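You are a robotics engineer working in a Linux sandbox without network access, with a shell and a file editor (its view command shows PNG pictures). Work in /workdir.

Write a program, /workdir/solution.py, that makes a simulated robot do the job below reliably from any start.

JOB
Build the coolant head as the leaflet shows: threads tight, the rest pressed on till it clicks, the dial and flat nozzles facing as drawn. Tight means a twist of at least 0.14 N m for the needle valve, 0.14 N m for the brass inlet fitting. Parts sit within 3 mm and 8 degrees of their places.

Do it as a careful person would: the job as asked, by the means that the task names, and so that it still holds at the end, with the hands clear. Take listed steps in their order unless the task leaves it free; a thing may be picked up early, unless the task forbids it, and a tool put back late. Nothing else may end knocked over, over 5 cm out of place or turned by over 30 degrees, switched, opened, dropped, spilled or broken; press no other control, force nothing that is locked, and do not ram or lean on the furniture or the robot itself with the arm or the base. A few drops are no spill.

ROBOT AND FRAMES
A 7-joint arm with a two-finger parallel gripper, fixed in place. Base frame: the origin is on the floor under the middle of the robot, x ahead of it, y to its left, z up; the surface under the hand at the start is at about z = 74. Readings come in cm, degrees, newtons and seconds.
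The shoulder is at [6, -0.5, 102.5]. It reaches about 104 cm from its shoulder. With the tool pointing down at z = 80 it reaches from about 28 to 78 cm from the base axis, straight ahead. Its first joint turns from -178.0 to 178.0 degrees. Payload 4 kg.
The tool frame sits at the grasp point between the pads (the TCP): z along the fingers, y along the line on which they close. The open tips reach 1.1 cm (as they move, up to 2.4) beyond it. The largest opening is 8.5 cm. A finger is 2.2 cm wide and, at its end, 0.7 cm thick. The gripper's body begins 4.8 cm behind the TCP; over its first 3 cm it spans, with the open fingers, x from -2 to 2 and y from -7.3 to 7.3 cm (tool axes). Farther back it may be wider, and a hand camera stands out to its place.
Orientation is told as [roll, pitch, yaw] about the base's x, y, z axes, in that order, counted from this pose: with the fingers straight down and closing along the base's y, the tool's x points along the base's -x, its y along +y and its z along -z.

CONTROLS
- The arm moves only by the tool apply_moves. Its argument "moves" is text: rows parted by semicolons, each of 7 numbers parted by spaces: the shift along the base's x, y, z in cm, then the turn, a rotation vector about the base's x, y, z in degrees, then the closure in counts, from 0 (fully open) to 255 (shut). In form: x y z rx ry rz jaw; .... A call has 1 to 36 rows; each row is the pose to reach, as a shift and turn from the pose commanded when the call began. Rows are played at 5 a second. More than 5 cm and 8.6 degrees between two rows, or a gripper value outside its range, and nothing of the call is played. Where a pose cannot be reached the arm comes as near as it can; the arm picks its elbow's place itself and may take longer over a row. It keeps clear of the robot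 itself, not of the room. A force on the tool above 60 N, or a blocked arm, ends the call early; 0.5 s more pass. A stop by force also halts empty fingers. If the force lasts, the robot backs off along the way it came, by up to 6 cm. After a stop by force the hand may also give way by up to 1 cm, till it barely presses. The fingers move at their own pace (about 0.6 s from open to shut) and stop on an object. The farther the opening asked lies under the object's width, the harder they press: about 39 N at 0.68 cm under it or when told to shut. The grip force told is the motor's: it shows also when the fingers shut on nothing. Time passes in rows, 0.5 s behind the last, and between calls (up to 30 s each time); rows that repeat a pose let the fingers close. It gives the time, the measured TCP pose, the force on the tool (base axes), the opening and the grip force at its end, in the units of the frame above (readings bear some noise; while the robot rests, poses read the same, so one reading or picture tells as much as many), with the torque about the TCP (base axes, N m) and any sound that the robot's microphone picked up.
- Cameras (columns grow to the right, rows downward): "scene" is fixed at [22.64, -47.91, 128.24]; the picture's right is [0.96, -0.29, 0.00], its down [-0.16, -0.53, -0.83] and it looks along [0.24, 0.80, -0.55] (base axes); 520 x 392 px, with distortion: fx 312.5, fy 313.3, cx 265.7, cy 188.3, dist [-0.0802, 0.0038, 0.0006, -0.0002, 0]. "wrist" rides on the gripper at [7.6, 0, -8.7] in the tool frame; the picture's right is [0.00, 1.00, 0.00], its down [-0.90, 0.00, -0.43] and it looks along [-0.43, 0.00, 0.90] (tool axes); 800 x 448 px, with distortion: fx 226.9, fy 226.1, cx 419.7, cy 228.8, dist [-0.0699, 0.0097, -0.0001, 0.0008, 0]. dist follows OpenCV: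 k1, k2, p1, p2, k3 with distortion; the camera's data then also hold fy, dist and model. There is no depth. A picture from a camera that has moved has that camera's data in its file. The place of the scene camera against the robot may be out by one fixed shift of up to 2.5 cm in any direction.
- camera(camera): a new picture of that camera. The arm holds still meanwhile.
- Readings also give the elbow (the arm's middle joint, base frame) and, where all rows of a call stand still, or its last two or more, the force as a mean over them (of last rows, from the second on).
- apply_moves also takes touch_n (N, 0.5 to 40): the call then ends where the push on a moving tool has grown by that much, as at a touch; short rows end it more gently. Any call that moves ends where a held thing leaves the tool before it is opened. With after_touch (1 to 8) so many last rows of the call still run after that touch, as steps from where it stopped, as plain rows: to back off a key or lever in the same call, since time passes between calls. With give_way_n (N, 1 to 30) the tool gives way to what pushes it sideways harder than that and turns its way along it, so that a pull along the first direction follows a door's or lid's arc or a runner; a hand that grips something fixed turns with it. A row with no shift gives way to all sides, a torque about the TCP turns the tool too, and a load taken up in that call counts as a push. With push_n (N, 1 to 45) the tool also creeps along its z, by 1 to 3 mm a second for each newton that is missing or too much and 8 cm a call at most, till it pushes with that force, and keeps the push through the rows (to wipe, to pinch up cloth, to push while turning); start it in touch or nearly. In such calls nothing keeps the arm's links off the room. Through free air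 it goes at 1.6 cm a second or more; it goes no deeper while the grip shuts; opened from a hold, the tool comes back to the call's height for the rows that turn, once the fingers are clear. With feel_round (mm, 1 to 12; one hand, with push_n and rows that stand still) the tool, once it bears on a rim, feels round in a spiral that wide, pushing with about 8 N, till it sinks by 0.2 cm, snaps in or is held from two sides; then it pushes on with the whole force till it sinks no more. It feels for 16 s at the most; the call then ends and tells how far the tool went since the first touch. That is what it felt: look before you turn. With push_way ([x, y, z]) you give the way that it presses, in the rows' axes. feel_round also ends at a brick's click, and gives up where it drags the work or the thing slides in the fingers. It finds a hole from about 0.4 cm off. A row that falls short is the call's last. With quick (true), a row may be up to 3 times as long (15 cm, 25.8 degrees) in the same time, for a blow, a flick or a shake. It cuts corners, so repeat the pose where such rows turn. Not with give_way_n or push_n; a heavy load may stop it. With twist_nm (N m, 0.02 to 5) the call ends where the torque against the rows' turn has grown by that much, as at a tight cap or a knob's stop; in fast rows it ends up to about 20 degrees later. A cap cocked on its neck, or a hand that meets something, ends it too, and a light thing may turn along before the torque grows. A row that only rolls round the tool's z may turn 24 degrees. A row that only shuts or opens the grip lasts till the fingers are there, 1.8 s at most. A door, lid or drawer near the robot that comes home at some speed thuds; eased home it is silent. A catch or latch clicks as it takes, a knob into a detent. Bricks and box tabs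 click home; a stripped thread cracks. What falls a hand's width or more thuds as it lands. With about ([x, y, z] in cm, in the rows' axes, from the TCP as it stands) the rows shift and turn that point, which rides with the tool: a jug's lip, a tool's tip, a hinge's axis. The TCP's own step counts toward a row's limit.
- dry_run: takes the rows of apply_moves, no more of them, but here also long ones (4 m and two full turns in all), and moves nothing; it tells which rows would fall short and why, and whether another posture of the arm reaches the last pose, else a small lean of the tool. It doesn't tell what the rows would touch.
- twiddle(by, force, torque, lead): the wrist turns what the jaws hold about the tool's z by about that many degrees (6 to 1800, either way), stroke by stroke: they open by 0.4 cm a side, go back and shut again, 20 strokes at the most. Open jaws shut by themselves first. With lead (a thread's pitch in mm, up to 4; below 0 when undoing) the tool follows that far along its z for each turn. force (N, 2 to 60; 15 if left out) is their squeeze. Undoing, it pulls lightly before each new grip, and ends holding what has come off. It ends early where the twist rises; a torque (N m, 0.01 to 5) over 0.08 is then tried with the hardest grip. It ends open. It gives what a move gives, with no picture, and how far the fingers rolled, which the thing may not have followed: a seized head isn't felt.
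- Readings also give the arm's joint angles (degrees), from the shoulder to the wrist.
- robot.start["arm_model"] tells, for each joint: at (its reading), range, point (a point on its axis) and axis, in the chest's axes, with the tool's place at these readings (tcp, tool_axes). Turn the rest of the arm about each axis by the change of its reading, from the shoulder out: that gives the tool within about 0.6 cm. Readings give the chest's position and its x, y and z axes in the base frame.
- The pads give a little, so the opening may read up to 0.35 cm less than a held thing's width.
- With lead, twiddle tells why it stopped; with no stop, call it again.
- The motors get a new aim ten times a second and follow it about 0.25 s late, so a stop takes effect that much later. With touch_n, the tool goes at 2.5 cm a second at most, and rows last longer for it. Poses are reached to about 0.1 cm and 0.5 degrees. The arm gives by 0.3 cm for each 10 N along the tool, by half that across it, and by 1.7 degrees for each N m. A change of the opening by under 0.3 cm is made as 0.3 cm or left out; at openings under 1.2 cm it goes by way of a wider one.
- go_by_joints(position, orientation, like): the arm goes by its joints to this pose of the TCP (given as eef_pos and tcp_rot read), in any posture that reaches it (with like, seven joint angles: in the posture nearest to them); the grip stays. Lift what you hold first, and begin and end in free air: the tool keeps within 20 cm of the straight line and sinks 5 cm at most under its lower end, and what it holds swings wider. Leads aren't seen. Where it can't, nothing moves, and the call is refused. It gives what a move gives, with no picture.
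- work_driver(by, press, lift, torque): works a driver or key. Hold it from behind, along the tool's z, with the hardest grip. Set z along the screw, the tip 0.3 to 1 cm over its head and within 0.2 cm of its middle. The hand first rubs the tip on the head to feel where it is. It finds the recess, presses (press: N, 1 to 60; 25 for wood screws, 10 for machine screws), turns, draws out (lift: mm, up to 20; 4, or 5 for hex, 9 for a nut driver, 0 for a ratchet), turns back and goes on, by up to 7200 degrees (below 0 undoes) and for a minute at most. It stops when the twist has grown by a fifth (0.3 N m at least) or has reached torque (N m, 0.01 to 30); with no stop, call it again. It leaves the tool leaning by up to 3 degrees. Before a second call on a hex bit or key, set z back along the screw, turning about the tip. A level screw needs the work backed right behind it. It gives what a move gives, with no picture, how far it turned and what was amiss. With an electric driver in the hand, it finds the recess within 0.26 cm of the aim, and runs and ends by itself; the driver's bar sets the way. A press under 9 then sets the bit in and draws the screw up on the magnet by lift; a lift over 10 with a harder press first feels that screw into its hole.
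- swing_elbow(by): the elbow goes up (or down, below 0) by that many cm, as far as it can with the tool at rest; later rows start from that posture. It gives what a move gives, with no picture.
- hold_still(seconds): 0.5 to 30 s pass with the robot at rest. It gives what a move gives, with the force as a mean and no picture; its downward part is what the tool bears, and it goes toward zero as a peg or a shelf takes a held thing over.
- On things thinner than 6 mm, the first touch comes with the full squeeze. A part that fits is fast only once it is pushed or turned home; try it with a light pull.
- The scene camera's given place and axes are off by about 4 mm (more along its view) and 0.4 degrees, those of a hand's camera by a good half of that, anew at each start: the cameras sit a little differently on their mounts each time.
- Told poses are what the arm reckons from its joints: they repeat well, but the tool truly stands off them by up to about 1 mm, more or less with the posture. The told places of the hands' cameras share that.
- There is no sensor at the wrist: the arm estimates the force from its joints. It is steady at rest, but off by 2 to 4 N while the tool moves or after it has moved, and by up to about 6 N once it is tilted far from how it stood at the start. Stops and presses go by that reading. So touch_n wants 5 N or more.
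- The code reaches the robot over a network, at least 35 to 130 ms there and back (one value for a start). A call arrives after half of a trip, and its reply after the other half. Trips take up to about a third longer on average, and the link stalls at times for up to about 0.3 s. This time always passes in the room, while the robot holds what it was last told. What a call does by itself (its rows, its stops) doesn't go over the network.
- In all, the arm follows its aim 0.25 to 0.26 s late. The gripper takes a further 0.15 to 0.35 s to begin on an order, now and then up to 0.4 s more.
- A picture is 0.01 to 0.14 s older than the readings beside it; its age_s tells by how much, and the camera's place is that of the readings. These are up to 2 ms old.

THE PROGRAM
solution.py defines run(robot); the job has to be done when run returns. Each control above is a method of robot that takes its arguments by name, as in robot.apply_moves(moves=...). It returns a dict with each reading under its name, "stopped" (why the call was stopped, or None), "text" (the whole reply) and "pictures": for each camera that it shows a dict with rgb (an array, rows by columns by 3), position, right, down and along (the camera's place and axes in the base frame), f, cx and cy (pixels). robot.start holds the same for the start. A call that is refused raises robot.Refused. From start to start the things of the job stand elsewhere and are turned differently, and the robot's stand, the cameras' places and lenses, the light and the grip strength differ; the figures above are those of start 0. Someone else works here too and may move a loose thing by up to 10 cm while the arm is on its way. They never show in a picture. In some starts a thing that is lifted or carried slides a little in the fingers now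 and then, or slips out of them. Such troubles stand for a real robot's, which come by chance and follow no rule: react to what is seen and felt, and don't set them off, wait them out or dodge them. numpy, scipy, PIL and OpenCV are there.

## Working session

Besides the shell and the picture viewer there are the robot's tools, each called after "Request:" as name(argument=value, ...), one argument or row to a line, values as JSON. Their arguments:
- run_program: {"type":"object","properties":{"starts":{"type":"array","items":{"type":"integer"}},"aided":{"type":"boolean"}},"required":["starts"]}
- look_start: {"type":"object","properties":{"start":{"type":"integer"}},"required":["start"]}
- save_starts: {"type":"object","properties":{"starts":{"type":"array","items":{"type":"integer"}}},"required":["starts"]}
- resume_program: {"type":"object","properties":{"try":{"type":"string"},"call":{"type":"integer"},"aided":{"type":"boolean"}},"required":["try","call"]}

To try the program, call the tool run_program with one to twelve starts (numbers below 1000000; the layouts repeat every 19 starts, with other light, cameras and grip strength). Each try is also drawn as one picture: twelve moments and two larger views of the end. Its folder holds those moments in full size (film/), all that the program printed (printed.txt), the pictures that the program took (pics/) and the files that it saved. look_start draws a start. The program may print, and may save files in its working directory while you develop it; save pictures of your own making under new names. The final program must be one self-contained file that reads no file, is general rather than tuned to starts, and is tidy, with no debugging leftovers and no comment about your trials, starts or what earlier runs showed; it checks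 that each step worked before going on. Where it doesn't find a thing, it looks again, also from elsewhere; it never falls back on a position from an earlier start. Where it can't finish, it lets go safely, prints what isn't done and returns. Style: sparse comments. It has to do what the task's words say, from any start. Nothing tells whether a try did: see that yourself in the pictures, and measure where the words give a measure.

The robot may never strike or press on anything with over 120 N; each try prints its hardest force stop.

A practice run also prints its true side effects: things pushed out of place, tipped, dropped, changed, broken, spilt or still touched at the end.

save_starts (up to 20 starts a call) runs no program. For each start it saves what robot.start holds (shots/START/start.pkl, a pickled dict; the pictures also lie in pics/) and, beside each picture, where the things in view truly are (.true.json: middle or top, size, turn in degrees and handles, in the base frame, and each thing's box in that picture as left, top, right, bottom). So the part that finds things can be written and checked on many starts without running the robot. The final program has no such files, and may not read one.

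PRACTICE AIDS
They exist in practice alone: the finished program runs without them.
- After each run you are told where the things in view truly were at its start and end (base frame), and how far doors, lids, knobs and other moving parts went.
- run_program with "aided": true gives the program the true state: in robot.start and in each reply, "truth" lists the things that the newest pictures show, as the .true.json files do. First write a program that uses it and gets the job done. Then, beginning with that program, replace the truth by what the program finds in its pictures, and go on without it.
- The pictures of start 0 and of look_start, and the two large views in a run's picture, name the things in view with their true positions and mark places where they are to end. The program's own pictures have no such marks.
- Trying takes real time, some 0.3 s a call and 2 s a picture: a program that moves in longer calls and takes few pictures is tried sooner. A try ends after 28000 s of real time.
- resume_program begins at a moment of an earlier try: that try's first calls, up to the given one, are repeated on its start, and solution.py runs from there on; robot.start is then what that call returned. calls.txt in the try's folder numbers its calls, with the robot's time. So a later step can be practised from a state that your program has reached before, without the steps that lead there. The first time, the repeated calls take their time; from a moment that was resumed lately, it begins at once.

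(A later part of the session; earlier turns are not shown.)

```bash
cd /workdir; cat src/d_bench.py
```

```text
# ---------------------------------------------------------------- what is on the bench

CELL, CELLS = 0.15, 1400
NOTHING = -1000.0


class Part:
    """A part with its pose; propped if it may lean on something, seat once it is in one."""

    def __init__(self, kind, pose, propped=False):
        self.kind, self.pose, self.propped = kind, pose, propped
        self.seat, self.held, self.doubts, self.rolled = None, None, 0, 0.0
        self.fast = self.lost = self.fresh = False

    def lose(self):
        self.lost, self.seat = True, None

    @property
    def middle(self):
        return self.pose(self.kind.middle)

    @property
    def lying(self):
        return lies(self.pose)

    @property
    def askew(self):
        return self.kind.turn_needed(azimuth(self.pose.R[:, 0]) - azimuth(self.seat.R[:, 0]))


def solids_of(parts):
    return [part.pose(v) for part in parts for _, v in part.kind.pieces]


class Relief:
    """Heights of what stands on the bench, grown by several margins."""

    def __init__(self, bench, parts):
        heights = bench.stamped(bench.floor, solids_of(parts))
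        self.bench, self.bare, self.layers = bench, (bench.usable & (heights < bench.table))[::4, ::4].copy(), []
        for k in range(1, 11):
            heights = cv2.dilate(heights, disc(1) if k % 2 == 0 else np.ones((3, 3), np.uint8))
            if k in (1, 2, 3, 5, 10):
                self.layers.insert(0, (k * CELL, np.float16(heights - bench.table)))

    def free(self):
        """For every fourth cell, how far the bench round it is bare."""
        return ndimage.distance_transform_edt(self.bare) * 4 * CELL

    def bare_round(self, points):
        i, j = self.bench.cells(points)
        return self.free[i // 4, j // 4].min()

    def room(self, points):
        """The widest margin that all the points keep."""
        cells, height = self.bench.cells(points), points[..., 2] - self.bench.table
        return next((margin for margin, layer in self.layers if (height - layer[cells] > 0.7 * margin).all()), 0.0)

    def lack(self, points):
        """How much higher each point has to be to pass safely."""
        return np.maximum(3.0, self.layers[0][1][self.bench.cells(points)] + 1.2) - (points[..., 2] - self.bench.table)

    def clear(self, points):
        return self.lack(points).max() < 0


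def match_holes(holes, spots):
    """The pose that puts most of a hole pattern on the spots, and which holes it puts there."""
    a, b = holes[:, 0] + 1j * holes[:, 1], spots[:, 0] + 1j * spots[:, 1]
    da, db = a[:, None] - a, b[:, None] - b
    i, j, k, m = np.nonzero((np.abs(np.abs(da)[..., None, None] - np.abs(db)) < 0.45) & np.triu(np.abs(da) > 9)[..., None, None])
    if not len(i):
        return None, np.zeros(len(a), bool)
    turn = np.exp(1j * np.angle(db[k, m] / da[i, j]))
    shift = (b[k] + b[m] - turn * (a[i] + a[j])) / 2
    miss = np.abs((turn[:, None] * a + shift[:, None])[..., None] - b).min(-1)
    best = np.minimum(miss, 0.7).sum(1).argmin()
    pose = Pose(spin(Z * np.degrees(np.angle(turn[best]))), [shift[best].real, shift[best].imag, spots[0, 2]])
    return pose, miss[best] < 0.5


def sightings(fixture, pose, views):
    found = [(k, hole, view.hole(pose(hole), radius)) for k, view in enumerate(views)
             for hole, radius in zip(fixture.holes, fixture.radii)]
    return [sighting for sighting in found if sighting[2] is not None]


class Bench:
    def __init__(self, shoulder, table):
        self.shoulder, self.table = shoulder, table
        self.origin = shoulder[:2] - CELL * CELLS / 2
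        self.floor = np.full((CELLS, CELLS), table + 17, np.float32)
        self.usable = np.zeros((CELLS, CELLS), bool)
        self.manifold, self.fixtures, self.parts, self.cached = None, [], [], {}

    def cells(self, points):
        index = np.clip(((points[..., :2] - self.origin) / CELL + 0.5).astype(int), 0, CELLS - 1)
        return index[..., 0], index[..., 1]

    def grid(self, every):
        span = np.arange(0, CELLS, every) * CELL
        return np.stack(np.meshgrid(self.origin[0] + span, self.origin[1] + span, [self.table], indexing="ij"), -1)[:, :, 0]

    def stamped(self, heights, solids):
        """A copy of a map of heights with convex solids set on it."""
        heights = heights.copy()
        for solid in solids:
            (i0, i1), (j0, j1) = self.cells(np.array([solid.min(0), solid.max(0)]))
            xy = self.origin + CELL * np.stack(np.mgrid[i0:i1 + 1, j0:j1 + 1], -1)
            faces = ConvexHull(solid).equations
            up = faces[:, 2] > -1e-6
            level = -(xy @ faces[:, :2].T + faces[:, 3]) / np.where(up, np.maximum(faces[:, 2], 1e-6), faces[:, 2])
            top, window = level[..., up].min(-1), heights[i0:i1 + 1, j0:j1 + 1]
            window[:] = np.where(top >= level[..., ~up].max(-1), np.maximum(window, top), window)
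        return heights

    def others(self, *skip):
        return [part for part in self.parts if part not in skip and not part.held and not part.lost]

    def relief(self, *skip):
        parts = self.others(*skip)
        key = (self.table, *[part.pose.p.tobytes() for part in parts])
        if key not in self.cached:
            self.cached = dict(list(self.cached.items())[-2:])
            self.cached[key] = Relief(self, parts)
        return self.cached[key]

    def ground(self, point):
        return max(self.table, float(self.floor[self.cells(point)]))

    def find_manifold(self, view):
        pose, hits = match_holes(MANIFOLD.holes, view.spots(self.table + MANIFOLD.height))
        if hits.sum() >= 10 and hits[0]:
            self.manifold = pose

    def calibrate(self, views):
        """Fits the manifold's pose and the hand camera's seat to the ports as all the views show them."""
        eye = views[0].eye
        for _ in range(2):
            seen, start = sightings(MANIFOLD, self.manifold, views), self.manifold
            if len(seen) < 25:
                raise Trouble("the manifold's ports are not seen clearly")

            def pose(x):
                return Pose(spin(Z * x[9]) @ start.R, start.p + x[6:9])

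            def residual(x):
                sway, ports = x[10:].reshape(-1, 3), pose(x)
                cams = [view.told * Pose(spin(x[3:6]), x[:3]) + d for view, d in zip(views, sway)]
                return np.concatenate([views[k].project(ports(hole), cams[k]) - uv for k, hole, uv in seen] + [3 * x[10:], .3 * x[:6]])

            x = least_squares(residual, np.r_[eye.shift, eye.turn, np.zeros(4 + 3 * len(views))], loss="soft_l1", f_scale=0.3).x
            eye.shift, eye.turn, self.manifold = x[:3], x[3:6], pose(x)
            for view in views:
                view.reseat()
        self.table = self.manifold.p[2] - MANIFOLD.height

    def agreed(self, views, colour, points, sought=None):
        """How much the views that show some points see a colour there, leaving out what is known if a kind is sought."""
        total, weight = 0.0, 10.0
        for view in views:
            seen = view.colour(colour) * (~self.clutter(view, sought, view.cam.p - Z) if sought else 1)
            shown = view.shows(points) * view.scale(points) ** 2
            total, weight = total + view.sample(seen, points) * shown, weight + shown
        return np.float32(total / weight)

    def find_blocks(self, views):
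        """Finds the two storage blocks by their holes, and the hoses that stand in one."""
        top = self.table + HOSE_BLOCK.height
        grid = self.grid(3)[45:-45, 45:-45] + Z * 6.0
        hoses = grid[peaks(cv2.GaussianBlur(self.agreed(views, BLUE, grid), (0, 0), 1.5), 0.55, 6)][:8] * [1, 1, 0] + Z * top
        spots = np.vstack([view.spots(top) for view in views])
        close = np.linalg.norm(spots[:, None] - spots, axis=-1) < 0.45
        local = np.abs(self.manifold.inv()(spots))
        chosen = (close.sum(1) >= 3) & (close.argmax(1) == np.arange(len(spots))) & ((local[:, 0] > 5) | (local[:, 1] > 17))
        spots = (close @ spots / close.sum(1, keepdims=True))[chosen]
        self.fixtures, standing = [(MANIFOLD, self.manifold)], []
        for fixture, points in ((VALVE_BLOCK, spots), (HOSE_BLOCK, np.vstack([spots, hoses]))):
            rough, hits = match_holes(fixture.holes, points)
            if hits.sum() < len(hits) - 1:
                continue
            face = skin(fixture.solids[0] * [.8, .95, 0], 1.0)
            rough = min((rough + rough.R[:, 1] * k * np.ptp(fixture.holes[:2, 1]) for k in (0, -1, 1)),
                        key=lambda pose: self.agreed(views, BENCH, pose(face)).mean())
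            seen = sightings(fixture, rough, views)

            def pose(x):
                return Pose(spin(Z * x[2]) @ rough.R, rough.p + [x[0], x[1], 0])

            x = least_squares(lambda x: np.concatenate([views[k].project(pose(x)(hole)) - uv for k, hole, uv in seen] + [.3 * x]),
                              np.zeros(3), loss="soft_l1", f_scale=0.3).x
            self.fixtures.append((fixture, pose(x)))
            for hole in pose(x)(fixture.holes):
                levels = np.arange(2.0, 16.0, 0.2)
                blue = self.agreed(views, BLUE, hole + levels[:, None] * Z) > 0.72
                if blue[:12].mean() > 0.8:
                    kind = min(HOSES, key=lambda k: abs(k.length - k.depth - levels[0] - 0.2 * blue.sum()))
                    standing.append(Part(kind, Pose(np.eye(3), hole - Z * kind.depth)))
        return standing

    def map_surroundings(self, views, least):
        """Heights of the fixtures, of strange things at least that wide, and of walls beyond the bench."""
        every = 4
        grid, step = self.grid(every), CELL * every

        def votes(points):
            return sum((view.sample(view.colour(BENCH), points) > 0.5) & view.shows(points) for view in views)

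        bare = (votes(grid) >= 2).astype(np.uint8)
        labels = ndimage.label(cv2.morphologyEx(bare, cv2.MORPH_OPEN, disc(3)))[0]
        outline = cv2.convexHull(cv2.findNonZero((labels == np.bincount(labels[labels > 0]).argmax()).astype(np.uint8)))
        bench = cv2.fillConvexPoly(np.zeros_like(bare), outline, 1)
        near = (np.linalg.norm(grid[..., :2] - self.shoulder[:2], axis=-1) < 55).astype(np.uint8)
        open_air = cv2.fillConvexPoly(np.zeros_like(bare), cv2.convexHull(cv2.findNonZero(bench | near)), 1)

        fixtures = [pose(solid) for fixture, pose in self.fixtures for solid in fixture.solids]
        fixed = self.stamped(np.full_like(self.floor, NOTHING), fixtures)
        known = cv2.dilate(np.uint8(self.stamped(fixed, solids_of(self.others()))[::every, ::every] > 0), disc(2))
        strange = cv2.morphologyEx(cv2.erode(bench, disc(3)) & (1 - bare) & (1 - known), cv2.MORPH_OPEN, disc(int(least / 2 / step)))

        heights = np.where(cv2.dilate(open_air, disc(14)) > 0, NOTHING, self.table + 70).astype(np.float32)
        i, j = np.nonzero(strange)
        for level in np.arange(2.0, 32.0, 2.0):
            heights[i, j] = self.table + level
            hidden = votes(grid[i, j] + Z * level) < 2
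            i, j = i[hidden], j[hidden]

        def fine(coarse):
            return np.roll(np.kron(coarse, np.ones((every, every), coarse.dtype)), -every // 2, (0, 1))

        self.floor, self.cached = np.maximum(fixed, fine(cv2.dilate(heights, disc(1)))), {}
        self.usable = fine(cv2.erode(bench, disc(1)) & (1 - cv2.dilate(strange, disc(1)))) > 0

    def in_sight(self, view, point):
        ray = point + np.arange(1.0, 30.0, 0.4)[:, None] * unit(view.cam.p - point)
        return bool(view.shows(point, 12)) and (ray[:, 2] > self.floor[self.cells(ray)]).all()

    def clutter(self, view, kind, point, *skip):
        """Mask of the pixels that say nothing about a part at a point: what is before it, or coloured like it."""
        solids = []
        for part in self.others(*skip):
            before = view.scale(part.middle) > view.scale(point)
            solids += [part.pose(v) for c, v in part.kind.pieces if before or c in kind.colours]
        for fixture, pose in self.fixtures:
            low, high = fixture.solids[0][[0, -1]]
            beyond, cam = [np.r_[p - high, low - p] for p in (pose.inv()(point), pose.inv()(view.cam.p))]
            if cam[beyond.argmax()] < 0:
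                solids.append(pose(fixture.solids[0]))
            if DARK in kind.colours:
                solids += [pose(solid) for solid in fixture.solids[1:]]
            if DARK in kind.colours or (BRASS in kind.colours and fixture is MANIFOLD):
                solids += [pose(hole + ring(1.05, 0.0)) for hole in fixture.holes]
        return view.cover(solids, 1)

    def patches(self, kind, points, views, *skip):
        return [Patch(view, kind, points, self.clutter(view, kind, points.mean(0), *skip), [points]) for view in views]

    def best_views(self, views, point, most):
        views = [view for view in views if self.in_sight(view, point)]
        return sorted(views, key=lambda view: -view.scale(point) * unit(view.cam.p - point)[2])[:most]

    def candidates(self, kind, views, most):
        """Places where the views agree on a part's colour that nothing known accounts for."""
        usable = self.usable[::2, ::2]
        grid = self.grid(2)
        grid[..., 2] = np.maximum(self.floor[::2, ::2], self.table) + 1.0
        score = np.zeros(usable.shape, np.float32)
        score[usable] = self.agreed(views, kind.colour, grid[usable], kind)
        return grid[peaks((cv2.GaussianBlur(score, (0, 0), 2.2) - cv2.GaussianBlur(score, (0, 0), 8)) * usable, 0.08, 8)][:most]

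    def rest(self, kind, patches, start):
        """Fits a part's place and heading on level ground."""
        free = lies(start) or kind.flat
        return fit(patches, lambda x: start.turned(Z * x[2], start(kind.mark)) + [x[0], x[1], 0], np.zeros(3),
                   [.04, .04, 1], [3, 3, 60 if free else 1])

    def lean(self, kind, patches, start):
        """Fits a part that may be raised or tilted."""
        mark = start(kind.mark)
        across = unit(np.cross(Z, start.R[:, 2])) if lies(start) else X
        return fit(patches, lambda x: start.turned(across * x[3] + np.cross(start.R[:, 2], across) * x[4], mark) + x[:3],
                   np.zeros(5), [.04, .04, .04, 1, 1], [2, 2, .5, 12, 40], (1.0, 0.0))

    def identify(self, kind, spot, views, *skip):
        """The best fit of a kind of part at a spot, lying or standing."""
        reach = max(kind.mark[2], kind.length - kind.mark[2]) + 0.8
        patches = self.patches(kind, spot + lathe((-1.0, reach), (1.5, reach)), self.best_views(views, spot, 3), *skip)
        ways = [(az, lean, roll) for lean, roll in ways_to_lie(kind) for az in range(0, 360, 15)]
        if kind.length < 6:
            ways += [(az, lean, 0) for lean in (-90, 90) for az in range(0, 180, 30 if kind.flat else 180)]
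        starts = [patch.centred(resting(kind, *spot[:2], az, lean, spot[2] - 1.0, roll)) for patch in patches[:1] for az, lean, roll in ways]
        starts.sort(key=lambda pose: sum(np.square(patch.misfit(pose, 1.0)).sum() for patch in patches))
        starts = [pose for k, pose in enumerate(starts) if all(turn_between(pose.R, other.R) > 25 for other in starts[:k])]
        return max((self.rest(kind, patches, start) for start in starts[:4]), default=Match([], None),
                   key=lambda match: match.gain * (1.0 if lies(match.pose) else 0.93))

    def place(self, kind, pose, views):
        """A new part at a fitted pose, fitted freely if it touches something."""
        part, points = Part(kind, pose), pose(kind.points)
        part.propped = Relief(self, self.others()).room(points) < 0.25 or points[:, 2].min() > self.table + 0.2
        if part.propped:
            patches = self.patches(kind, points, self.best_views(views, pose(kind.mark) + Z * 0.5, 5))
            leaning = self.lean(kind, patches, pose)
            if leaning.likeness > Match(patches, pose).likeness + 0.03:
                part.pose = leaning.pose
        self.parts.append(part)
        return part

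    def search(self, kinds, views):
        """Looks for these parts in the views; returns the kinds that it did not find."""
        missing = []
        for kind in (k for k in (*HOSES[::-1], VALVE, GAUGE, INLET, STOPPER) for _ in range(kinds.count(k))):
            matches = [self.identify(kind, spot, views) for spot in self.candidates(kind, views, 4)]
            best = max(matches, key=lambda match: match.trust * min(1, 2 * match.sight), default=None)
            if best and best.trust > 0.68:
                self.place(kind, best.pose, views)
            else:
                missing.append(kind)
        nozzles = [kind for kind in kinds if kind in NOZZLES]
        spots = self.candidates(nozzles[0], views, len(nozzles) + 1) if nozzles else []
        matches = [[self.identify(kind, spot, views) for kind in nozzles] for spot in spots]
        if matches:
            for i, j in zip(*linear_sum_assignment([[match.likeness for match in row] for row in matches], maximize=True)):
                if matches[i][j].likeness > 0.68:
                    self.place(nozzles[j], matches[i][j].pose, views)
                    nozzles[j] = None
        return missing + [kind for kind in nozzles if kind]
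```

```bash
cd /workdir; cat src/g_scout.py; cat dev/lib.py
```

```text
# ---------------------------------------------------------------- looking about

class Scout:
    """Takes pictures and keeps the map of the bench true to them."""

    def __init__(self, pilot):
        self.pilot, self.arm, self.bench = pilot, pilot.arm, pilot.bench

    def view_from(self, lens, az, tilt):
        """A picture with the camera at a place or somewhat above it, or None if the arm cannot get there."""
        R = aim(az, tilt)
        for rise in (0, 9):
            try:
                self.pilot.travel(Pose(R, lens - R @ LENS + Z * rise), gap=FULL_GAP)
                return self.arm.look()
            except Trouble:
                continue
        return None

    def view_round(self, bearing, distance, tilt):
        lens = self.bench.shoulder * [1, 1, 0] + distance * heading(bearing) + Z * (self.bench.table + 38)
        return self.view_from(lens, bearing, tilt)

    def views_of(self, centre, twists=(80, 0, -80), tilts=(0,)):
        """Pictures of a place from several sides."""
        out, views = azimuth(centre - self.bench.shoulder), []
        for twist in twists:
            inward = max(0, apart(centre, self.bench.shoulder) - (56 if twist else 66))
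            for tilt, back, height in [(35, 6, 33.5)] if not twist else [(t, 3 + t * .27, 30.5 + t * .09) for t in tilts][::np.sign(twist)]:
                lens = (centre - back * heading(out + twist) - inward * heading(out)) * [1, 1, 0] + Z * (self.bench.table + height)
                views.append(self.view_from(lens, out + twist, tilt))
        return [view for view in views if view]

    def overview(self, shift=0.0):
        middle = azimuth(self.bench.manifold([0, -10, 0]) - self.bench.shoulder) + shift
        places = [(middle + turn, 47, 10) for turn in (-39, -13, 13, 39)] + [(middle + turn, 69, 25) for turn in (39, 13, -13, -39)]
        return [view for view in (self.view_round(*place) for place in places) if view]

    def survey(self):
        """Finds the manifold, then everything else."""
        bench, views = self.bench, []
        for distance, bearing in itertools.product((54, 66), (15, -10, 40, -35, 65, -60, 90, -85)):
            view = self.view_round(bearing, distance, 15)
            if view:
                views.append(view)
                bench.find_manifold(view)
            if bench.manifold:
                break
        else:
            raise Trouble("the manifold is nowhere to be seen")
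        views += self.views_of(bench.manifold.p, tilts=(0, 45)) + self.overview()
        bench.calibrate(views)
        self.arm.eye.learn_bench(views)
        if self.take_stock(views):
            self.take_stock(views + self.overview(13))

    def take_stock(self, views):
        """Maps the bench and the loose parts afresh; returns the kinds that are missing."""
        bench, wanted = self.bench, list(KIT)
        bench.parts = [part for part in bench.parts if part.seat]
        for part in bench.parts + bench.find_blocks(views):
            if part.kind in wanted:
                wanted.remove(part.kind)
                bench.parts += [part] * (not part.seat)
        bench.map_surroundings(views, 6.5)
        missing = bench.search(wanted, views)
        bench.map_surroundings(views, 1.5)
        return missing

    def find_again(self, kind, seat, shift):
        """Looks for a part round where it was last and in its seat, then all over the bench."""
        bench = self.bench
        part = next((part for part in bench.parts if part.lost and part.kind is kind), Part(kind, seat))
        bench.parts = [other for other in bench.parts if other is not part]
        views = self.views_of(part.middle)
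        if self.stands_in(part, seat, views):
            return
        if bench.search([kind], views):
            self.take_stock(views + self.views_of(bench.manifold.p) + self.overview(shift))
        found = [part for part in bench.others() if part.kind is kind and not part.seat]
        if not found:
            raise Trouble(f"the {kind.name} is nowhere to be seen")
        for part in found:
            part.fresh = True

    def stands_in(self, part, seat, views):
        """Takes a lost part back into the map if the views show it in its seat rather than lying by it."""
        kind, views, matches = part.kind, self.bench.best_views(views, seat.p + Z, 3), []
        for yaw in range(0, 180, 15 if kind.flat else 180):
            part.pose = seat * Pose(spin(Z * yaw), -Z * (kind.depth if part.fast else loose_depth(kind)))
            matches.append(Match([self.patch(part, view, part.pose) for view in views], part.pose))
        match = max(matches, key=lambda match: match.likeness)
        rival = self.bench.identify(kind, seat.p + Z, views) if match.likeness > 0.6 else None
        if not rival or (lies(rival.pose) and rival.likeness > match.likeness + 0.1):
            return False
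        part.pose, part.seat, part.lost = match.pose, seat, False
        self.bench.parts.append(part)
        if kind is GAUGE:
            self.find_dial(part)
        return True

    def patch(self, part, view, pose):
        kind, standing = part.kind, not part.lying and not part.held
        points = pose(kind.points)
        return Patch(view, kind, np.vstack([points + d for d in ring(0.6, 0.0, 4)]), self.bench.clutter(view, kind, points.mean(0), part),
                     [pose(DIAL)] * (not standing), bool(part.held), self.bench.ground(pose.p) if standing else 0.0)

    def refit(self, part):
        """Corrects a part's place and heading from a close picture."""
        kind, view = part.kind, self.arm.look()
        patch = self.patch(part, view, part.pose)
        mark, poses = part.pose(kind.mark), [part.pose]
        if part.lying and not (part.propped or kind.flat):
            poses = [resting(kind, *mark[:2], azimuth(part.pose.R[:, 2]), lean, self.bench.table) for lean, _ in ways_to_lie(kind)]
        matches = []
        for pose in poses:
            starts = [pose] + [patch.centred(pose.turned(Z * by, mark)) for by in (0, -25, 25) if part.lying or not by]
            matches.append(self.bench.rest(kind, [patch], min(starts, key=lambda pose: np.square(patch.misfit(pose, 1.0)).sum())))
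        match = max(matches, key=lambda match: match.likeness)
        if match.likeness < 0.93 and not (part.seat or part.propped) and (part.lying or kind.length < 6):
            anew = self.bench.identify(kind, np.r_[match.pose(kind.mark)[:2], self.bench.table + 1.0], [view], part)
            match = anew if anew.likeness > match.likeness + 0.04 else match
        if match.likeness < (0.4 if part.seat else 0.8 if part.lying and not (part.propped or part.fresh) else 0.7):
            part.lose()
            raise Trouble(f"the {kind.name} is not where it was")
        part.pose = match.pose
        if kind is GAUGE and abs(part.pose.R[2, 1]) > 0.7:
            up = np.sign(part.pose.R[2, 1])
            self.flip(part, (self.brightness(part, view, up) > 1.1) != (up > 0))

    def brightness(self, gauge, view, side):
        """How bright one of the gauge's faces is against the bench."""
        face = np.vstack([ring(r, 1.1 * side) for r in (.5, .9, 1.3)])[:, [0, 2, 1]] + 5.0 * Z
        return np.median(view.sample(view.rgb.mean(-1), gauge.pose(face))) / self.arm.eye.bench[2]

    def flip(self, gauge, wrong):
        gauge.pose = gauge.pose * Pose(spin(Z * 180 * wrong), np.zeros(3))

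    def find_dial(self, gauge):
        """Looks at both faces of the standing gauge, so that its model has y on the side of the dial."""
        seen = []
        for side in (1, -1):
            lens = gauge.pose(5.0 * Z + 13 * side * Y) + 16 * Z
            out, across = azimuth(lens - self.bench.shoulder), azimuth(gauge.pose.R[:, 0])
            views = (self.view_from(lens, az, 20) for az in sorted((across, across + 180), key=lambda az: abs(wrap(az - out))))
            view = next((view for view in views if view), None)
            seen.append(self.brightness(gauge, view, side) if view else 0.5)
        self.flip(gauge, seen[0] < seen[1])

    def in_hand(self, part):
        """How a held part sits in the fingers. A tilt towards the camera shows, but too faintly to be allowed for."""
        kind, tool, held = part.kind, self.arm.pose, part.held
        axis, across = held.R[:, 2], np.cross(held.R[:, 2], Y)
        pads = held.p + axis * ((Z * (tip_reach(self.arm.gap) - 1.1) - held.p) @ axis)
        patch = self.patch(part, self.arm.look(), tool * held)

        def sits(x):
            return tool * (held.turned(across * x[0] + Y * x[4], pads) + Y * x[1] + axis * x[2] + across * x[3])

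        slack = [3 if kind is GAUGE else .001 if kind in NOZZLES else 1, .02, *((.05, .1) if endwise(held) else (.1, .0001))]
        tilted, match = (fit([patch], sits, np.zeros(5), [1, .04, .04, .04, 2], [*slack, give]) for give in (3, .001))
        if match.likeness < 0.7 or (kind not in NOZZLES and tilted.likeness > match.likeness + 0.04):
            part.doubts += 1
            if part.doubts < 3:
                raise Trouble(f"the {kind.name} has shifted in the fingers")
            return held
        slid, aside = (match.pose(held.inv()(pads)) - tool(pads)) @ tool.R @ np.c_[axis, Y]
        doubtful = axis * slid * (abs(slid) < 0.25) + Y * aside / 2 * (kind in NOZZLES)
        return tool.inv() * match.pose - doubtful
import glob,json,sys,pickle,time
for f in sorted(glob.glob('/workdir/src/[a-z]_*.py')): exec(compile(open(f).read(),f,'exec'))
np.set_printoptions(precision=2,suppress=True,linewidth=170)
CT=np.array([[0,1,0],[-.9029,0,-.4299],[-.4299,0,.9029]]).T
def loadpic(path):
    p=json.load(open(path+'.json')); p['rgb']=cv2.imread(path+'.png')[...,::-1].copy(); return p
def loadview(path,eye,gap=8.5):
    p=loadpic(path)
    R=Rotation.from_matrix(np.array([p[k] for k in ('right','down','along')]).T@CT.T).as_matrix()
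    return View(p,eye,Pose(R,np.array(p['position'])-R@LENS),gap)
def save(path,rgb): cv2.imwrite(path,np.ascontiguousarray(rgb[...,::-1]))
def mont(ims,c):
    h,w=max(i.shape[0] for i in ims),max(i.shape[1] for i in ims)
    r=(len(ims)+c-1)//c
    o=np.zeros((r*h,c*w,3),np.uint8)
    for k,i in enumerate(ims):
        o[k//c*h:k//c*h+i.shape[0],k%c*w:k%c*w+i.shape[1]]=i
    return o
def overlay(view,kind,pose,size=320,pad=1.0,rgb=None):
    uv=view.project(pose(kind.points)); c=(uv.min(0)+uv.max(0))/2; h=(uv.max(0)-uv.min(0)).max()/2+pad*view.scale(pose.p); k=size/2/h
    M=np.array([[k,0,size/2-k*c[0]],[0,k,size/2-k*c[1]]])
    im=cv2.warpAffine(view.rgb if rgb is None else rgb,M,(size,size),flags=cv2.INTER_CUBIC)
    for _,v in kind.pieces:
        cv2.polylines(im,[cv2.convexHull(np.round(((view.project(pose(v))-c)*k+size/2)*16).astype(np.int32))],True,(0,255,0),1,cv2.LINE_AA,4)
    return im
def truth(s):
    T={}
    for c in ('scene','wrist'):
        for t in json.load(open(f'/workdir/shots/{s%19}/pics/000_{c}.true.json'))['things']: T[(t['name'],tuple(t['centre']))]=t
    return list(T.values())
def folder(n): return [d for d in sorted(glob.glob(f'/workdir/runs/01[567]_start{n}'))][-1]
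class Dummy:
    class Refused(Exception): pass
    def __init__(s,n): s.start=pickle.load(open((glob.glob(f'/workdir/shots/{n}/start.pkl')+[f'/workdir/shots/{n%19}/start.pkl'])[0],'rb'))
def survey_views(n,job):
    F=[f[:-4] for f in sorted(glob.glob(folder(n)+'/pics/*_wrist.png')) if not f.split('/')[-1].startswith('000')]
    return [loadview(f,job.arm.eye) for f in F]
def tname(kind): return {'inlet fitting':'inlet','stopper':'stopper'}.get(kind.name,kind.name.replace(' hose',' coolant hose'))
def restore(n):
    job=Job(Dummy(n)); b=job.bench; d=pickle.load(open(f'/workdir/tmp/b{n}.pkl','rb')); e=job.arm.eye
    e.shift,e.turn,e.bench=d['eye']; b.floor=d['floor'].astype(np.float32); b.usable=d['usable']; b.table=d['table']; b.manifold=Pose(*d['man'])
    b.fixtures=[([MANIFOLD,VALVE_BLOCK,HOSE_BLOCK][i],Pose(R,p)) for i,R,p in d['fix']]
    b.parts=[Part(KIT[i],Pose(R,p),pr) for i,R,p,pr in d['parts']]
    return job
def tint(view):
    pal=np.array([[255,0,0],[220,220,0],[255,130,0],[0,80,255],[160,0,200],[255,255,255],[50,50,50]],np.float32)
    return np.clip(view.maps/255@pal,0,255).astype(np.uint8)
def topmap(b,k=0.4):
    h=b.relief().layers[-1][1].astype(float)
    im=cv2.applyColorMap(np.clip(h/30*255,0,255).astype(np.uint8),cv2.COLORMAP_JET)[...,::-1].copy()
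    im[h<-1]=(90,90,90); im[(h<-1)&b.usable]=(200,190,170)
    for p in b.others():
        a,c=[tuple(int(v) for v in b.cells(p.pose(Z*z))[::-1]) for z in (p.kind.length,0)]
        cv2.circle(im,c,4,(255,0,255),-1)
    for r in (50,70,90): cv2.circle(im,(700,700),int(r/CELL),(0,0,0),1)
    im=im[700:1400,100:1350][::-1,::-1]
    return cv2.resize(im,None,fx=k,fy=k,interpolation=cv2.INTER_AREA)
def replay_survey(d,n=None):
    s=int(d.split('start')[-1]); d='/workdir/runs/'+d; job=Job(Dummy(s)); b=job.bench
    n=n or int(re.search(r'stock (\d+)',open(d+'/log.txt').read())[1])
    F=sorted(glob.glob(d+'/pics/*_wrist.png'),key=lambda f:int(f.split('/')[-1].split('_')[0]))[1:]
    views=[loadview(f[:-4],job.arm.eye) for f in F[:n]]
    for v in views:
        if not b.manifold: b.find_manifold(v)
    b.calibrate(views); job.arm.eye.learn_bench(views)
    return job,views,F
def cached_survey(s):
    import os
    d,n=pickle.load(open('/workdir/tmp/D.pkl','rb'))[s]; c='/workdir/tmp/cal_%s.pkl'%d
    if not os.path.exists(c):
        job,views,F=replay_survey(d,n); e=job.arm.eye; b=job.bench
        pickle.dump((e.shift,e.turn,b.manifold.R,b.manifold.p,b.table,F[:n]),open(c,'wb')); return job,views
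    job=Job(Dummy(s)); e=job.arm.eye; b=job.bench; e.shift,e.turn,R,p,b.table,F=pickle.load(open(c,'rb')); b.manifold=Pose(R,p)
    views=[loadview(f[:-4],e) for f in F]; e.learn_bench(views); return job,views
def true_places(s,kind):
    P=[]
    for t in truth(s):
        if tname(kind) in t['name'] and all(apart(t['centre'],p)>1 for p in P): P.append(np.array(t['centre'],float))
    return P
```

```bash
cd /workdir; cat src/z_job.py src/h_hand.py
```

```text
# ---------------------------------------------------------------- the job

class Job:
    def __init__(self, robot):
        self.arm = Arm(robot)
        self.bench = Bench(self.arm.chain.shoulder, BENCH_TOP)
        self.pilot = Pilot(self.arm, self.bench)
        self.scout, self.planner = Scout(self.pilot), Planner(self.pilot)
        self.hand = Hand(self.scout, self.planner)
        self.steps, self.dragged = [], []

    def lay_out_steps(self):
        """The leaflet's order, with the mouth of each part's seat."""
        ports = [self.bench.manifold * Pose(spin(Z * 90), hole) for hole in MANIFOLD.holes]
        spigots = [port + Z * (kind.length - kind.depth) for port, kind in zip(ports[6:10], HOSES)]
        self.steps = list(zip(KIT, [*ports[1:5], ports[0], ports[5], ports[10], *ports[6:10], *spigots]))

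    def loose(self, *kinds):
        return [part for part in self.bench.others() if part.kind in kinds and not part.seat]

    def undone(self):
        fitted = [part.kind for part in self.bench.parts if part.fast and part.seat]
        return [kind.name for k, kind in enumerate(KIT) if KIT[:k + 1].count(kind) > fitted.count(kind)]

    def move_aside(self, part, grip):
        self.hand.take(part, None, grip)
        self.hand.lay_down()

    def drag_out(self, part, grip):
        """Drags a part away from what it lies against if it offers no fair grip; False if that is not done."""
        kind = part.kind
        if grip and grip.risk < (1.6 if kind in NOZZLES else 3) or not part.lying or self.dragged.count(kind) > 3:
            return False
        way = self.bench.relief(part).bare_round(part.pose(kind.points)) < 2 and self.planner.dragging(part)
        if way:
            self.dragged.append(kind)
            self.hand.drag(part, *way)
            self.scout.find_again(kind, self.steps[KIT.index(kind)][1], 0)
        return bool(way)

    def forestall(self, part):
        """Moves a part now if the parts fitted before it would make it harder to take."""
        step, parts = KIT.index(part.kind), self.bench.parts
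        if not any(apart(seat.p, part.middle) < 15 for _, seat in self.steps[:step]):
            return
        self.bench.parts = [Part(kind, seat - Z * kind.depth) for kind, seat in self.steps[:step]] + self.loose(*KIT[step:])
        later = self.planner.grip(part, self.steps[step][1])
        self.bench.parts = parts
        if not later or later.risk > 1.6:
            now = self.planner.grip(part, None)
            if not self.drag_out(part, now) and now and (not later or now.risk < later.risk - 0.5):
                self.move_aside(part, now)

    def make_room(self, part):
        """Moves a neighbour away from a part that is hemmed in; False if there is none to move."""
        points = part.pose(part.kind.points)[::5]
        gaps = {other: np.linalg.norm(other.pose(other.kind.points)[::5, None, :2] - points[:, :2], axis=-1).min()
                for other in self.loose(*KIT) if other is not part and other.lying}
        for other in sorted(gaps, key=gaps.get):
            grip = self.planner.grip(other, None) if gaps[other] < 4 else None
            if grip and grip.risk < 3:
                self.move_aside(other, grip)
                return True
        return False

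    def stray(self):
        """A part that has fallen on to the manifold, with a grip for it."""
        for part in self.loose(*KIT):
            points = part.pose(part.kind.points)
            floor = self.bench.floor[self.bench.cells(points)]
            if ((points[:, 2] > floor) & (floor > self.bench.table + 3)).any():
                grip = self.planner.grip(part, None)
                if grip:
                    return part, grip
        return None

    def advance(self, kind, seat, troubles):
        """Does the next thing that a step needs."""
        hand = self.hand
        seated = [part for part in self.bench.parts if part.seat is seat]
        if hand.part:
            hand.lay_down()
        elif seated:
            (hand.square_up if seated[0].fast else hand.fasten)(seated[0])
        elif not self.loose(kind) or any(part.lost and part.kind is kind for part in self.bench.parts):
            self.scout.find_again(kind, seat, (0, 13, -13, 35, -35)[troubles % 5])
        elif stray := self.stray():
            self.move_aside(*stray)
        else:
            grips = {part: self.planner.grip(part, seat) for part in self.loose(kind)}
            part, grip = min(grips.items(), key=lambda item: item[1].risk + (not item[1].square) if item[1] else np.inf)
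            if (not grip or grip.risk > 3) and self.make_room(part) or self.drag_out(part, grip):
                return
            if not grip:
                part.lose()
                raise Trouble(f"the {kind.name} cannot be gripped")
            hand.take(part, seat, grip)
            if hand.grip.square and hand.as_planned():
                hand.insert(seat)

    def attempt(self, action, *args):
        """Runs an action; if it goes wrong, says so, gets clear and returns False."""
        try:
            action(*args)
            return True
        except (Trouble, self.arm.robot.Refused) as trouble:
            print(f"trying again: {trouble}")
            self.hand.back_off()
            return False
        finally:
            self.heed_pops()

    def heed_pops(self):
        """A pop means that a push fit has come out again, so the one nearest to the hand counts as loose."""
        pressed = [part for part in self.bench.parts if part.seat and part.kind not in THREADED]
        while self.arm.pops and pressed:
            place = self.arm.pops.pop()
            min(pressed, key=lambda part: np.linalg.norm(part.pose(Z * part.kind.length) - place)).fast = False

    def fitted(self, seat):
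        return next((part for part in self.bench.parts if part.fast and part.seat is seat), None)

    def complete(self, kind, seat):
        troubles = 0
        for _ in range(40):
            if self.fitted(seat) and abs(self.fitted(seat).askew) < 10:
                return
            troubles += not self.attempt(self.advance, kind, seat, troubles)
            if troubles > 10:
                break
        raise Trouble(f"the {kind.name} could not be fitted")

    def build(self):
        self.scout.survey()
        self.lay_out_steps()
        for part in self.loose(*KIT):
            if part in self.bench.parts and not self.hand.part:
                self.attempt(self.forestall, part)
        for _ in range(3):
            for kind, seat in self.steps:
                self.complete(kind, seat)
            flats = [self.fitted(seat) for _, seat in self.steps[:-3:-1]]
            if all(part and self.attempt(self.hand.square_up, part) for part in flats) and not self.undone():
                return
        raise Trouble("the flat nozzles may not face as drawn")

    def withdraw(self):
        for _ in range(3):
            if self.hand.part:
                self.attempt(self.hand.lay_down)
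        if self.hand.part:
            self.attempt(self.hand.set_down_here)
        if self.bench.manifold:
            self.scout.view_round(azimuth(self.bench.manifold.p - self.bench.shoulder) - 30, 47, 10)


def run(robot):
    job = Job(robot)
    try:
        job.build()
    except (Trouble, robot.Refused) as trouble:
        print(f"giving up: {trouble}")
    job.withdraw()
    undone = job.undone()
    print("not done: " + ", ".join(undone) if undone else "the coolant head is built")


# ---------------------------------------------------------------- handling parts

TIGHT, TIGHT_ENOUGH = 0.3, 0.18
LEAD = 1.5
LEAST_ROLL = 500
PIVOTING = (STOPPER, HOSES[0])  # these tip over between the pads when they are dragged on a rim


class Hand:
    """Takes parts, lays them down, puts them in their seats and makes them fast."""

    def __init__(self, scout, planner):
        self.scout, self.planner, self.pilot = scout, planner, scout.pilot
        self.arm, self.bench = scout.arm, scout.bench
        self.part = self.grip = None

    def lower(self, tool, slack=0.3):
        """Goes down to a pose, stopping at a touch; True if it got near enough."""
        self.arm.slide(tool, step=0.5, touch_n=8)
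        return self.arm.pose.p[2] - tool.p[2] < slack and apart(self.arm.pose.p, tool.p) < 0.4

    def rise(self, height=HOVER):
        self.arm.slide(self.arm.goal + Z * height, step=1.2)

    def hover(self, part, tool, opening, *then):
        """Brings the hand over a pose, as wide open as there is room for, and looks at the part from there."""
        above, relief = tool + Z * HOVER, self.bench.relief()
        gap = next((gap for gap in (7.5, 5.5) if gap > opening and self.planner.squeeze(relief, above, gap) < 0.6), opening)
        self.pilot.travel(above, tool, *then, gap=gap)
        self.scout.refit(part)

    def holding(self):
        """Raises if the part has left the fingers."""
        if abs(self.arm.gap - self.grip.width) > 0.5:
            self.arm.play([self.arm.goal] * 3)
        if self.arm.gap < 0.4:
            part = self.let_go(3.0)
            part.lose()
            self.rise()
            raise Trouble(f"the {part.kind.name} slipped out")

    def let_go(self, gap):
        part, self.part = self.part, None
        part.pose, part.held, part.propped = self.arm.pose * part.held, None, False
        self.arm.fingers(min(gap, FULL_GAP))
        return part

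    def take(self, part, seat, grip):
        arm, name = self.arm, part.kind.name
        for _ in range(3):
            seen_from = grip.tool
            self.planner.tried.append(seen_from)
            self.hover(part, grip.tool, grip.opening)
            self.planner.tried.pop()
            grip = self.planner.grip(part, seat, seen_from)
            if not grip:
                raise Trouble(f"the {name} cannot be gripped")
            if apart(grip.tool.p, seen_from.p) < 3 and turn_between(grip.tool.R, seen_from.R) < 30:
                break
        self.planner.tried.append(grip.tool)
        if arm.near(grip.tool + Z * HOVER, 1.0, 6):
            arm.fingers(grip.opening)
            arm.slide(grip.tool + Z * HOVER)
        else:
            self.pilot.travel(grip.tool + Z * HOVER, grip.tool, gap=grip.opening)
        if not self.lower(grip.tool):
            raise Trouble(f"the fingers met something by the {name}")
        arm.fingers(0)
        if arm.gap < 0.5 or arm.gap > grip.width + 1.0:
            arm.fingers(grip.opening)
            raise Trouble(f"the fingers missed the {name}")
        miss = arm.pose.inv() * grip.tool
        part.held = grip.held = Pose(spin(Y * rotvec(miss.R)[1]), miss.p * [1, 0, 1]) * grip.held
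        self.part, self.grip = part, grip
        self.rise()
        self.holding()
        if self.as_planned():
            self.planner.tried.pop()

    def as_planned(self):
        return -0.4 < self.arm.gap - self.grip.width < 0.25

    def lay_down(self):
        arm, kind = self.arm, self.part.kind
        self.holding()
        tool = self.planner.laying(self.part, self.grip)
        self.planner.tried.append(tool)
        self.pilot.travel(tool + Z * HOVER, tool)
        self.holding()
        arm.slide(tool + Z * 1.5, step=0.5, touch_n=8) and arm.slide(tool, step=0.25, touch_n=6)
        part = self.let_go(arm.gap + 1.6)
        part.pose, part.fresh = dropped(kind, part.pose, self.bench.table), False
        self.rise()
        self.planner.tried.pop()

    def drag(self, part, start, end, gap):
        arm = self.arm
        self.planner.tried.append(start)
        self.pilot.travel(start + Z * HOVER, start, end, gap=gap)
        if self.lower(start + Z * 0.8) and not arm.slide(start - Z * 1.0, step=0.1, touch_n=5):
            self.push(6, between(arm.goal, arm.goal + (end.p - start.p), 0.18, 9))
            arm.fingers(gap and gap + 0.6)
        self.rise()
        part.lose()

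    def set_down_here(self):
        self.lower(self.arm.goal - Z * (self.arm.goal.p[2] - self.bench.table))
        self.let_go(self.arm.gap + 1.6)
        self.rise()

    def push(self, force, way=(), **options):
        self.arm.play([self.arm.goal] * 12 + list(way), push_n=force, push_way=[0, 0, -1], **options)

    def over_seat(self, seat):
        """Brings the held part's end just over the mouth of its seat; returns how deep it can go from there."""
        arm, part, grip = self.arm, self.part, self.grip
        _, tool, depth = self.planner.seating(part, grip, seat)
        for _ in range(3):
            if not tool:
                break
            self.planner.tried.append(tool)
            self.pilot.travel(tool + Z * 2.5, tool - Z * depth)
            self.holding()
            if not self.as_planned():
                break
            self.planner.tried.pop()
            part.held = grip.held = self.scout.in_hand(part)
            pose = arm.pose * part.held
            upright = Pose(spin(Z * azimuth(pose.R[:, 0])), seat.p + Z * 0.6) * part.held.inv()
            if angle(pose.R[:, 2], Z) > 6 or abs(pose.p[2] - seat.p[2] - 2.5) > 0.5:
                _, tool, depth = self.planner.seating(part, grip, seat)
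            elif arm.slide(upright, step=0.5, touch_n=8):
                arm.slide(arm.goal + (seat.p + Z * 0.4 - (arm.pose * part.held).p))
                return depth
        raise Trouble(f"the {part.kind.name} cannot be put in as it is held")

    def sunk(self, seat):
        self.holding()
        return seat.p[2] - (self.arm.pose * self.part.held).p[2]

    def peck(self, seat, depth):
        """Tries the end at spots round its aim, lifting in between, and stays at the one where it sinks deepest."""
        arm, depths = self.arm, []
        spots = [arm.goal] + [arm.goal + 0.18 * spin(Z * turn) @ arm.goal.R[:, 1] for turn in (0, 60, -60, 120, -120, 180)]
        for k in range(len(spots) + 1):
            spot = spots[k if k < len(spots) else np.argmax(depths)]
            if k:
                arm.slide(arm.goal + Z * 0.4, spot, step=0.4)
            arm.slide(spot - Z * (0.4 + depth), step=0.15, touch_n=9)
            depths.append(self.sunk(seat))
            if depths[-1] > 0.45:
                return

    def straighten(self, seat):
        """A hose that was dragged into its hole has swung between the pads; this brings its top back over the hole."""
        arm = self.arm
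        across = unit(np.cross(arm.goal.R[:, 1], Z))
        off = (seat.p - (arm.goal * self.part.held).p) @ across
        if abs(off) > 0.15:
            arm.slide(arm.goal + across * off, step=0.15, touch_n=8)

    def enter(self, seat, spiral):
        """Lets the held part into its seat, and presses it home if the grip allows; False if it did not go in."""
        arm, part, kind = self.arm, self.part, self.part.kind
        depth = self.over_seat(seat)
        loose = min(depth, loose_depth(kind))
        arm.clicked = False
        if kind in PIVOTING:
            self.peck(seat, depth)
        else:
            arm.slide(arm.goal - Z * (0.4 + depth), step=0.2, touch_n=6)
        if loose and self.sunk(seat) < loose - 0.25:
            self.push(10, feel_round=spiral)
        if loose and self.sunk(seat) < 0.6 * loose:
            return False
        if kind in HOSES and endwise(part.held):
            self.straighten(seat)
        if depth == kind.depth and kind not in (*THREADED, GAUGE):
            part.fast = self.press_home(kind)
            return part.fast
        return self.sunk(seat) < (loose if kind in THREADED else kind.depth) + 0.6 and apart((arm.pose * part.held).p, seat.p) < 0.55

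    def insert(self, seat):
        """Puts the held part in and lets go. One held endwise shows in the picture how it has shifted, and so gets further tries."""
        arm, part, kind = self.arm, self.part, self.part.kind
        for spiral in (5, 8, 11) if endwise(part.held) else (5,):
            if self.enter(seat, spiral) or self.stands_pull():
                break
            self.rise(2.5)
        else:
            self.planner.tried.append(arm.goal)
            raise Trouble(f"the {kind.name} did not go into its seat")
        pose = Pose(spin(Z * azimuth((arm.pose * part.held).R[:, 0])), seat.p - Z * (kind.depth if part.fast else self.sunk(seat)))
        self.let_go(breadth(kind, part.held) + 1.2)
        part.pose, part.seat = pose, seat
        self.rise()
        if kind is GAUGE:
            self.scout.find_dial(part)

    def press_home(self, kind):
        """Presses the gripped part in; True once it clicks."""
        force = 20 if kind in NOZZLES else 30
        for more, options in ((0, {}), (0, {"feel_round": 5}), (12, {})):
            if not self.arm.clicked:
                self.push(force + more, **options)
        return self.arm.clicked

    def stands_pull(self):
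        """Whether the seat holds the gripped part back against a light pull."""
        start = self.arm.goal
        resists = not self.arm.slide(start + Z * 1.0, step=0.1, touch_n=12)
        self.arm.slide(start, step=0.2, touch_n=20 if resists else 6)
        return resists

    def come_down_on(self, part, opening):
        """Brings the open fingers round a part that stands in its seat; returns the poses that turn it to face its way."""
        kind, seat = part.kind, part.seat
        way = self.planner.from_above(part, opening)
        self.hover(part, way[0], opening, *way[1:])
        if apart(part.pose.p, seat.p) > 0.8:
            part.lose()
            raise Trouble(f"the {kind.name} has left its seat")
        part.pose = Pose(part.pose.R, np.r_[seat.p[:2], part.pose.p[2]])
        way = self.planner.from_above(part, opening)
        self.pilot.travel(way[0] + Z * HOVER, *way, gap=opening)
        if not self.lower(way[0]):
            self.planner.tried.append(way[0])
            raise Trouble(f"the fingers met something by the {kind.name}")
        return way[1:]

    def pinch_and_turn(self, way):
        self.arm.fingers(0)
        return self.arm.gap > 0.5 and self.arm.slide(*way, turn=5)

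    def fasten(self, part):
        """Takes a part that stands in its seat from above, and screws it in or presses it till it clicks or proves to be home."""
        arm, kind, seat = self.arm, part.kind, part.seat
        if kind in THREADED:
            part.pose = Pose(part.pose.R, part.pose.p * [1, 1, 0] + Z * (seat.p[2] - loose_depth(kind) - 0.3 * (part.rolled > LEAST_ROLL)))
        opening = standing_width(kind) + 1.6
        way = self.come_down_on(part, opening)
        start, loose, arm.clicked = arm.pose.p[2], seat.p[2] - part.pose.p[2], False
        if kind in THREADED:
            part.fast = self.tighten(part)
        elif self.pinch_and_turn(way):
            part.fast = self.press_home(kind) or (loose + start - arm.pose.p[2] > kind.depth - 0.3 and self.stands_pull())
            part.pose = Pose(seat.R, part.pose.p)
        arm.fingers(opening)
        self.rise()
        if not part.fast:
            raise Trouble(f"the {kind.name} did not go home")
        part.pose = seat - Z * kind.depth

    def square_up(self, part):
        """Pinches a flat nozzle's faces, which lines it up with the pads, and turns it to face as drawn."""
        turned = self.pinch_and_turn(self.come_down_on(part, 3.2)) and self.arm.gap < 1.6
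        self.arm.fingers(3.2)
        self.rise()
        if not turned:
            raise Trouble(f"the {part.kind.name} could not be turned")
        part.pose = part.seat - Z * part.kind.depth

    def tighten(self, part):
        """Screws a part in till it is tight. One that binds long before its thread is used up is undone again."""
        arm = self.arm
        for _ in range(3):
            part.rolled += arm.twiddle(by=1800, force=15, torque=TIGHT, lead=LEAD)
            if arm.stopped:
                break
        slipping = re.search(r"at about ([\d.]+) N m", arm.reply["text"])
        tight = arm.said("rose to the torque") or bool(slipping and float(slipping[1]) > TIGHT_ENOUGH)
        if tight and part.rolled < LEAST_ROLL:
            arm.twiddle(by=-part.rolled - 90, force=30, lead=-LEAD)
            part.rolled, tight = 0.0, False
        return tight

    def back_off(self):
        """Gets the hand off the work after something has gone wrong."""
        if self.part:
            with contextlib.suppress(Trouble):
                self.holding()
        elif self.arm.jaw == closure(0):
            self.arm.fingers(min(self.arm.gap + 1.5, FULL_GAP))
        if not self.bench.relief().clear(self.arm.pose(hand_skin(round(self.arm.gap, 1))[0]) - Z * 3 * bool(self.part)):
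            self.rise()
```

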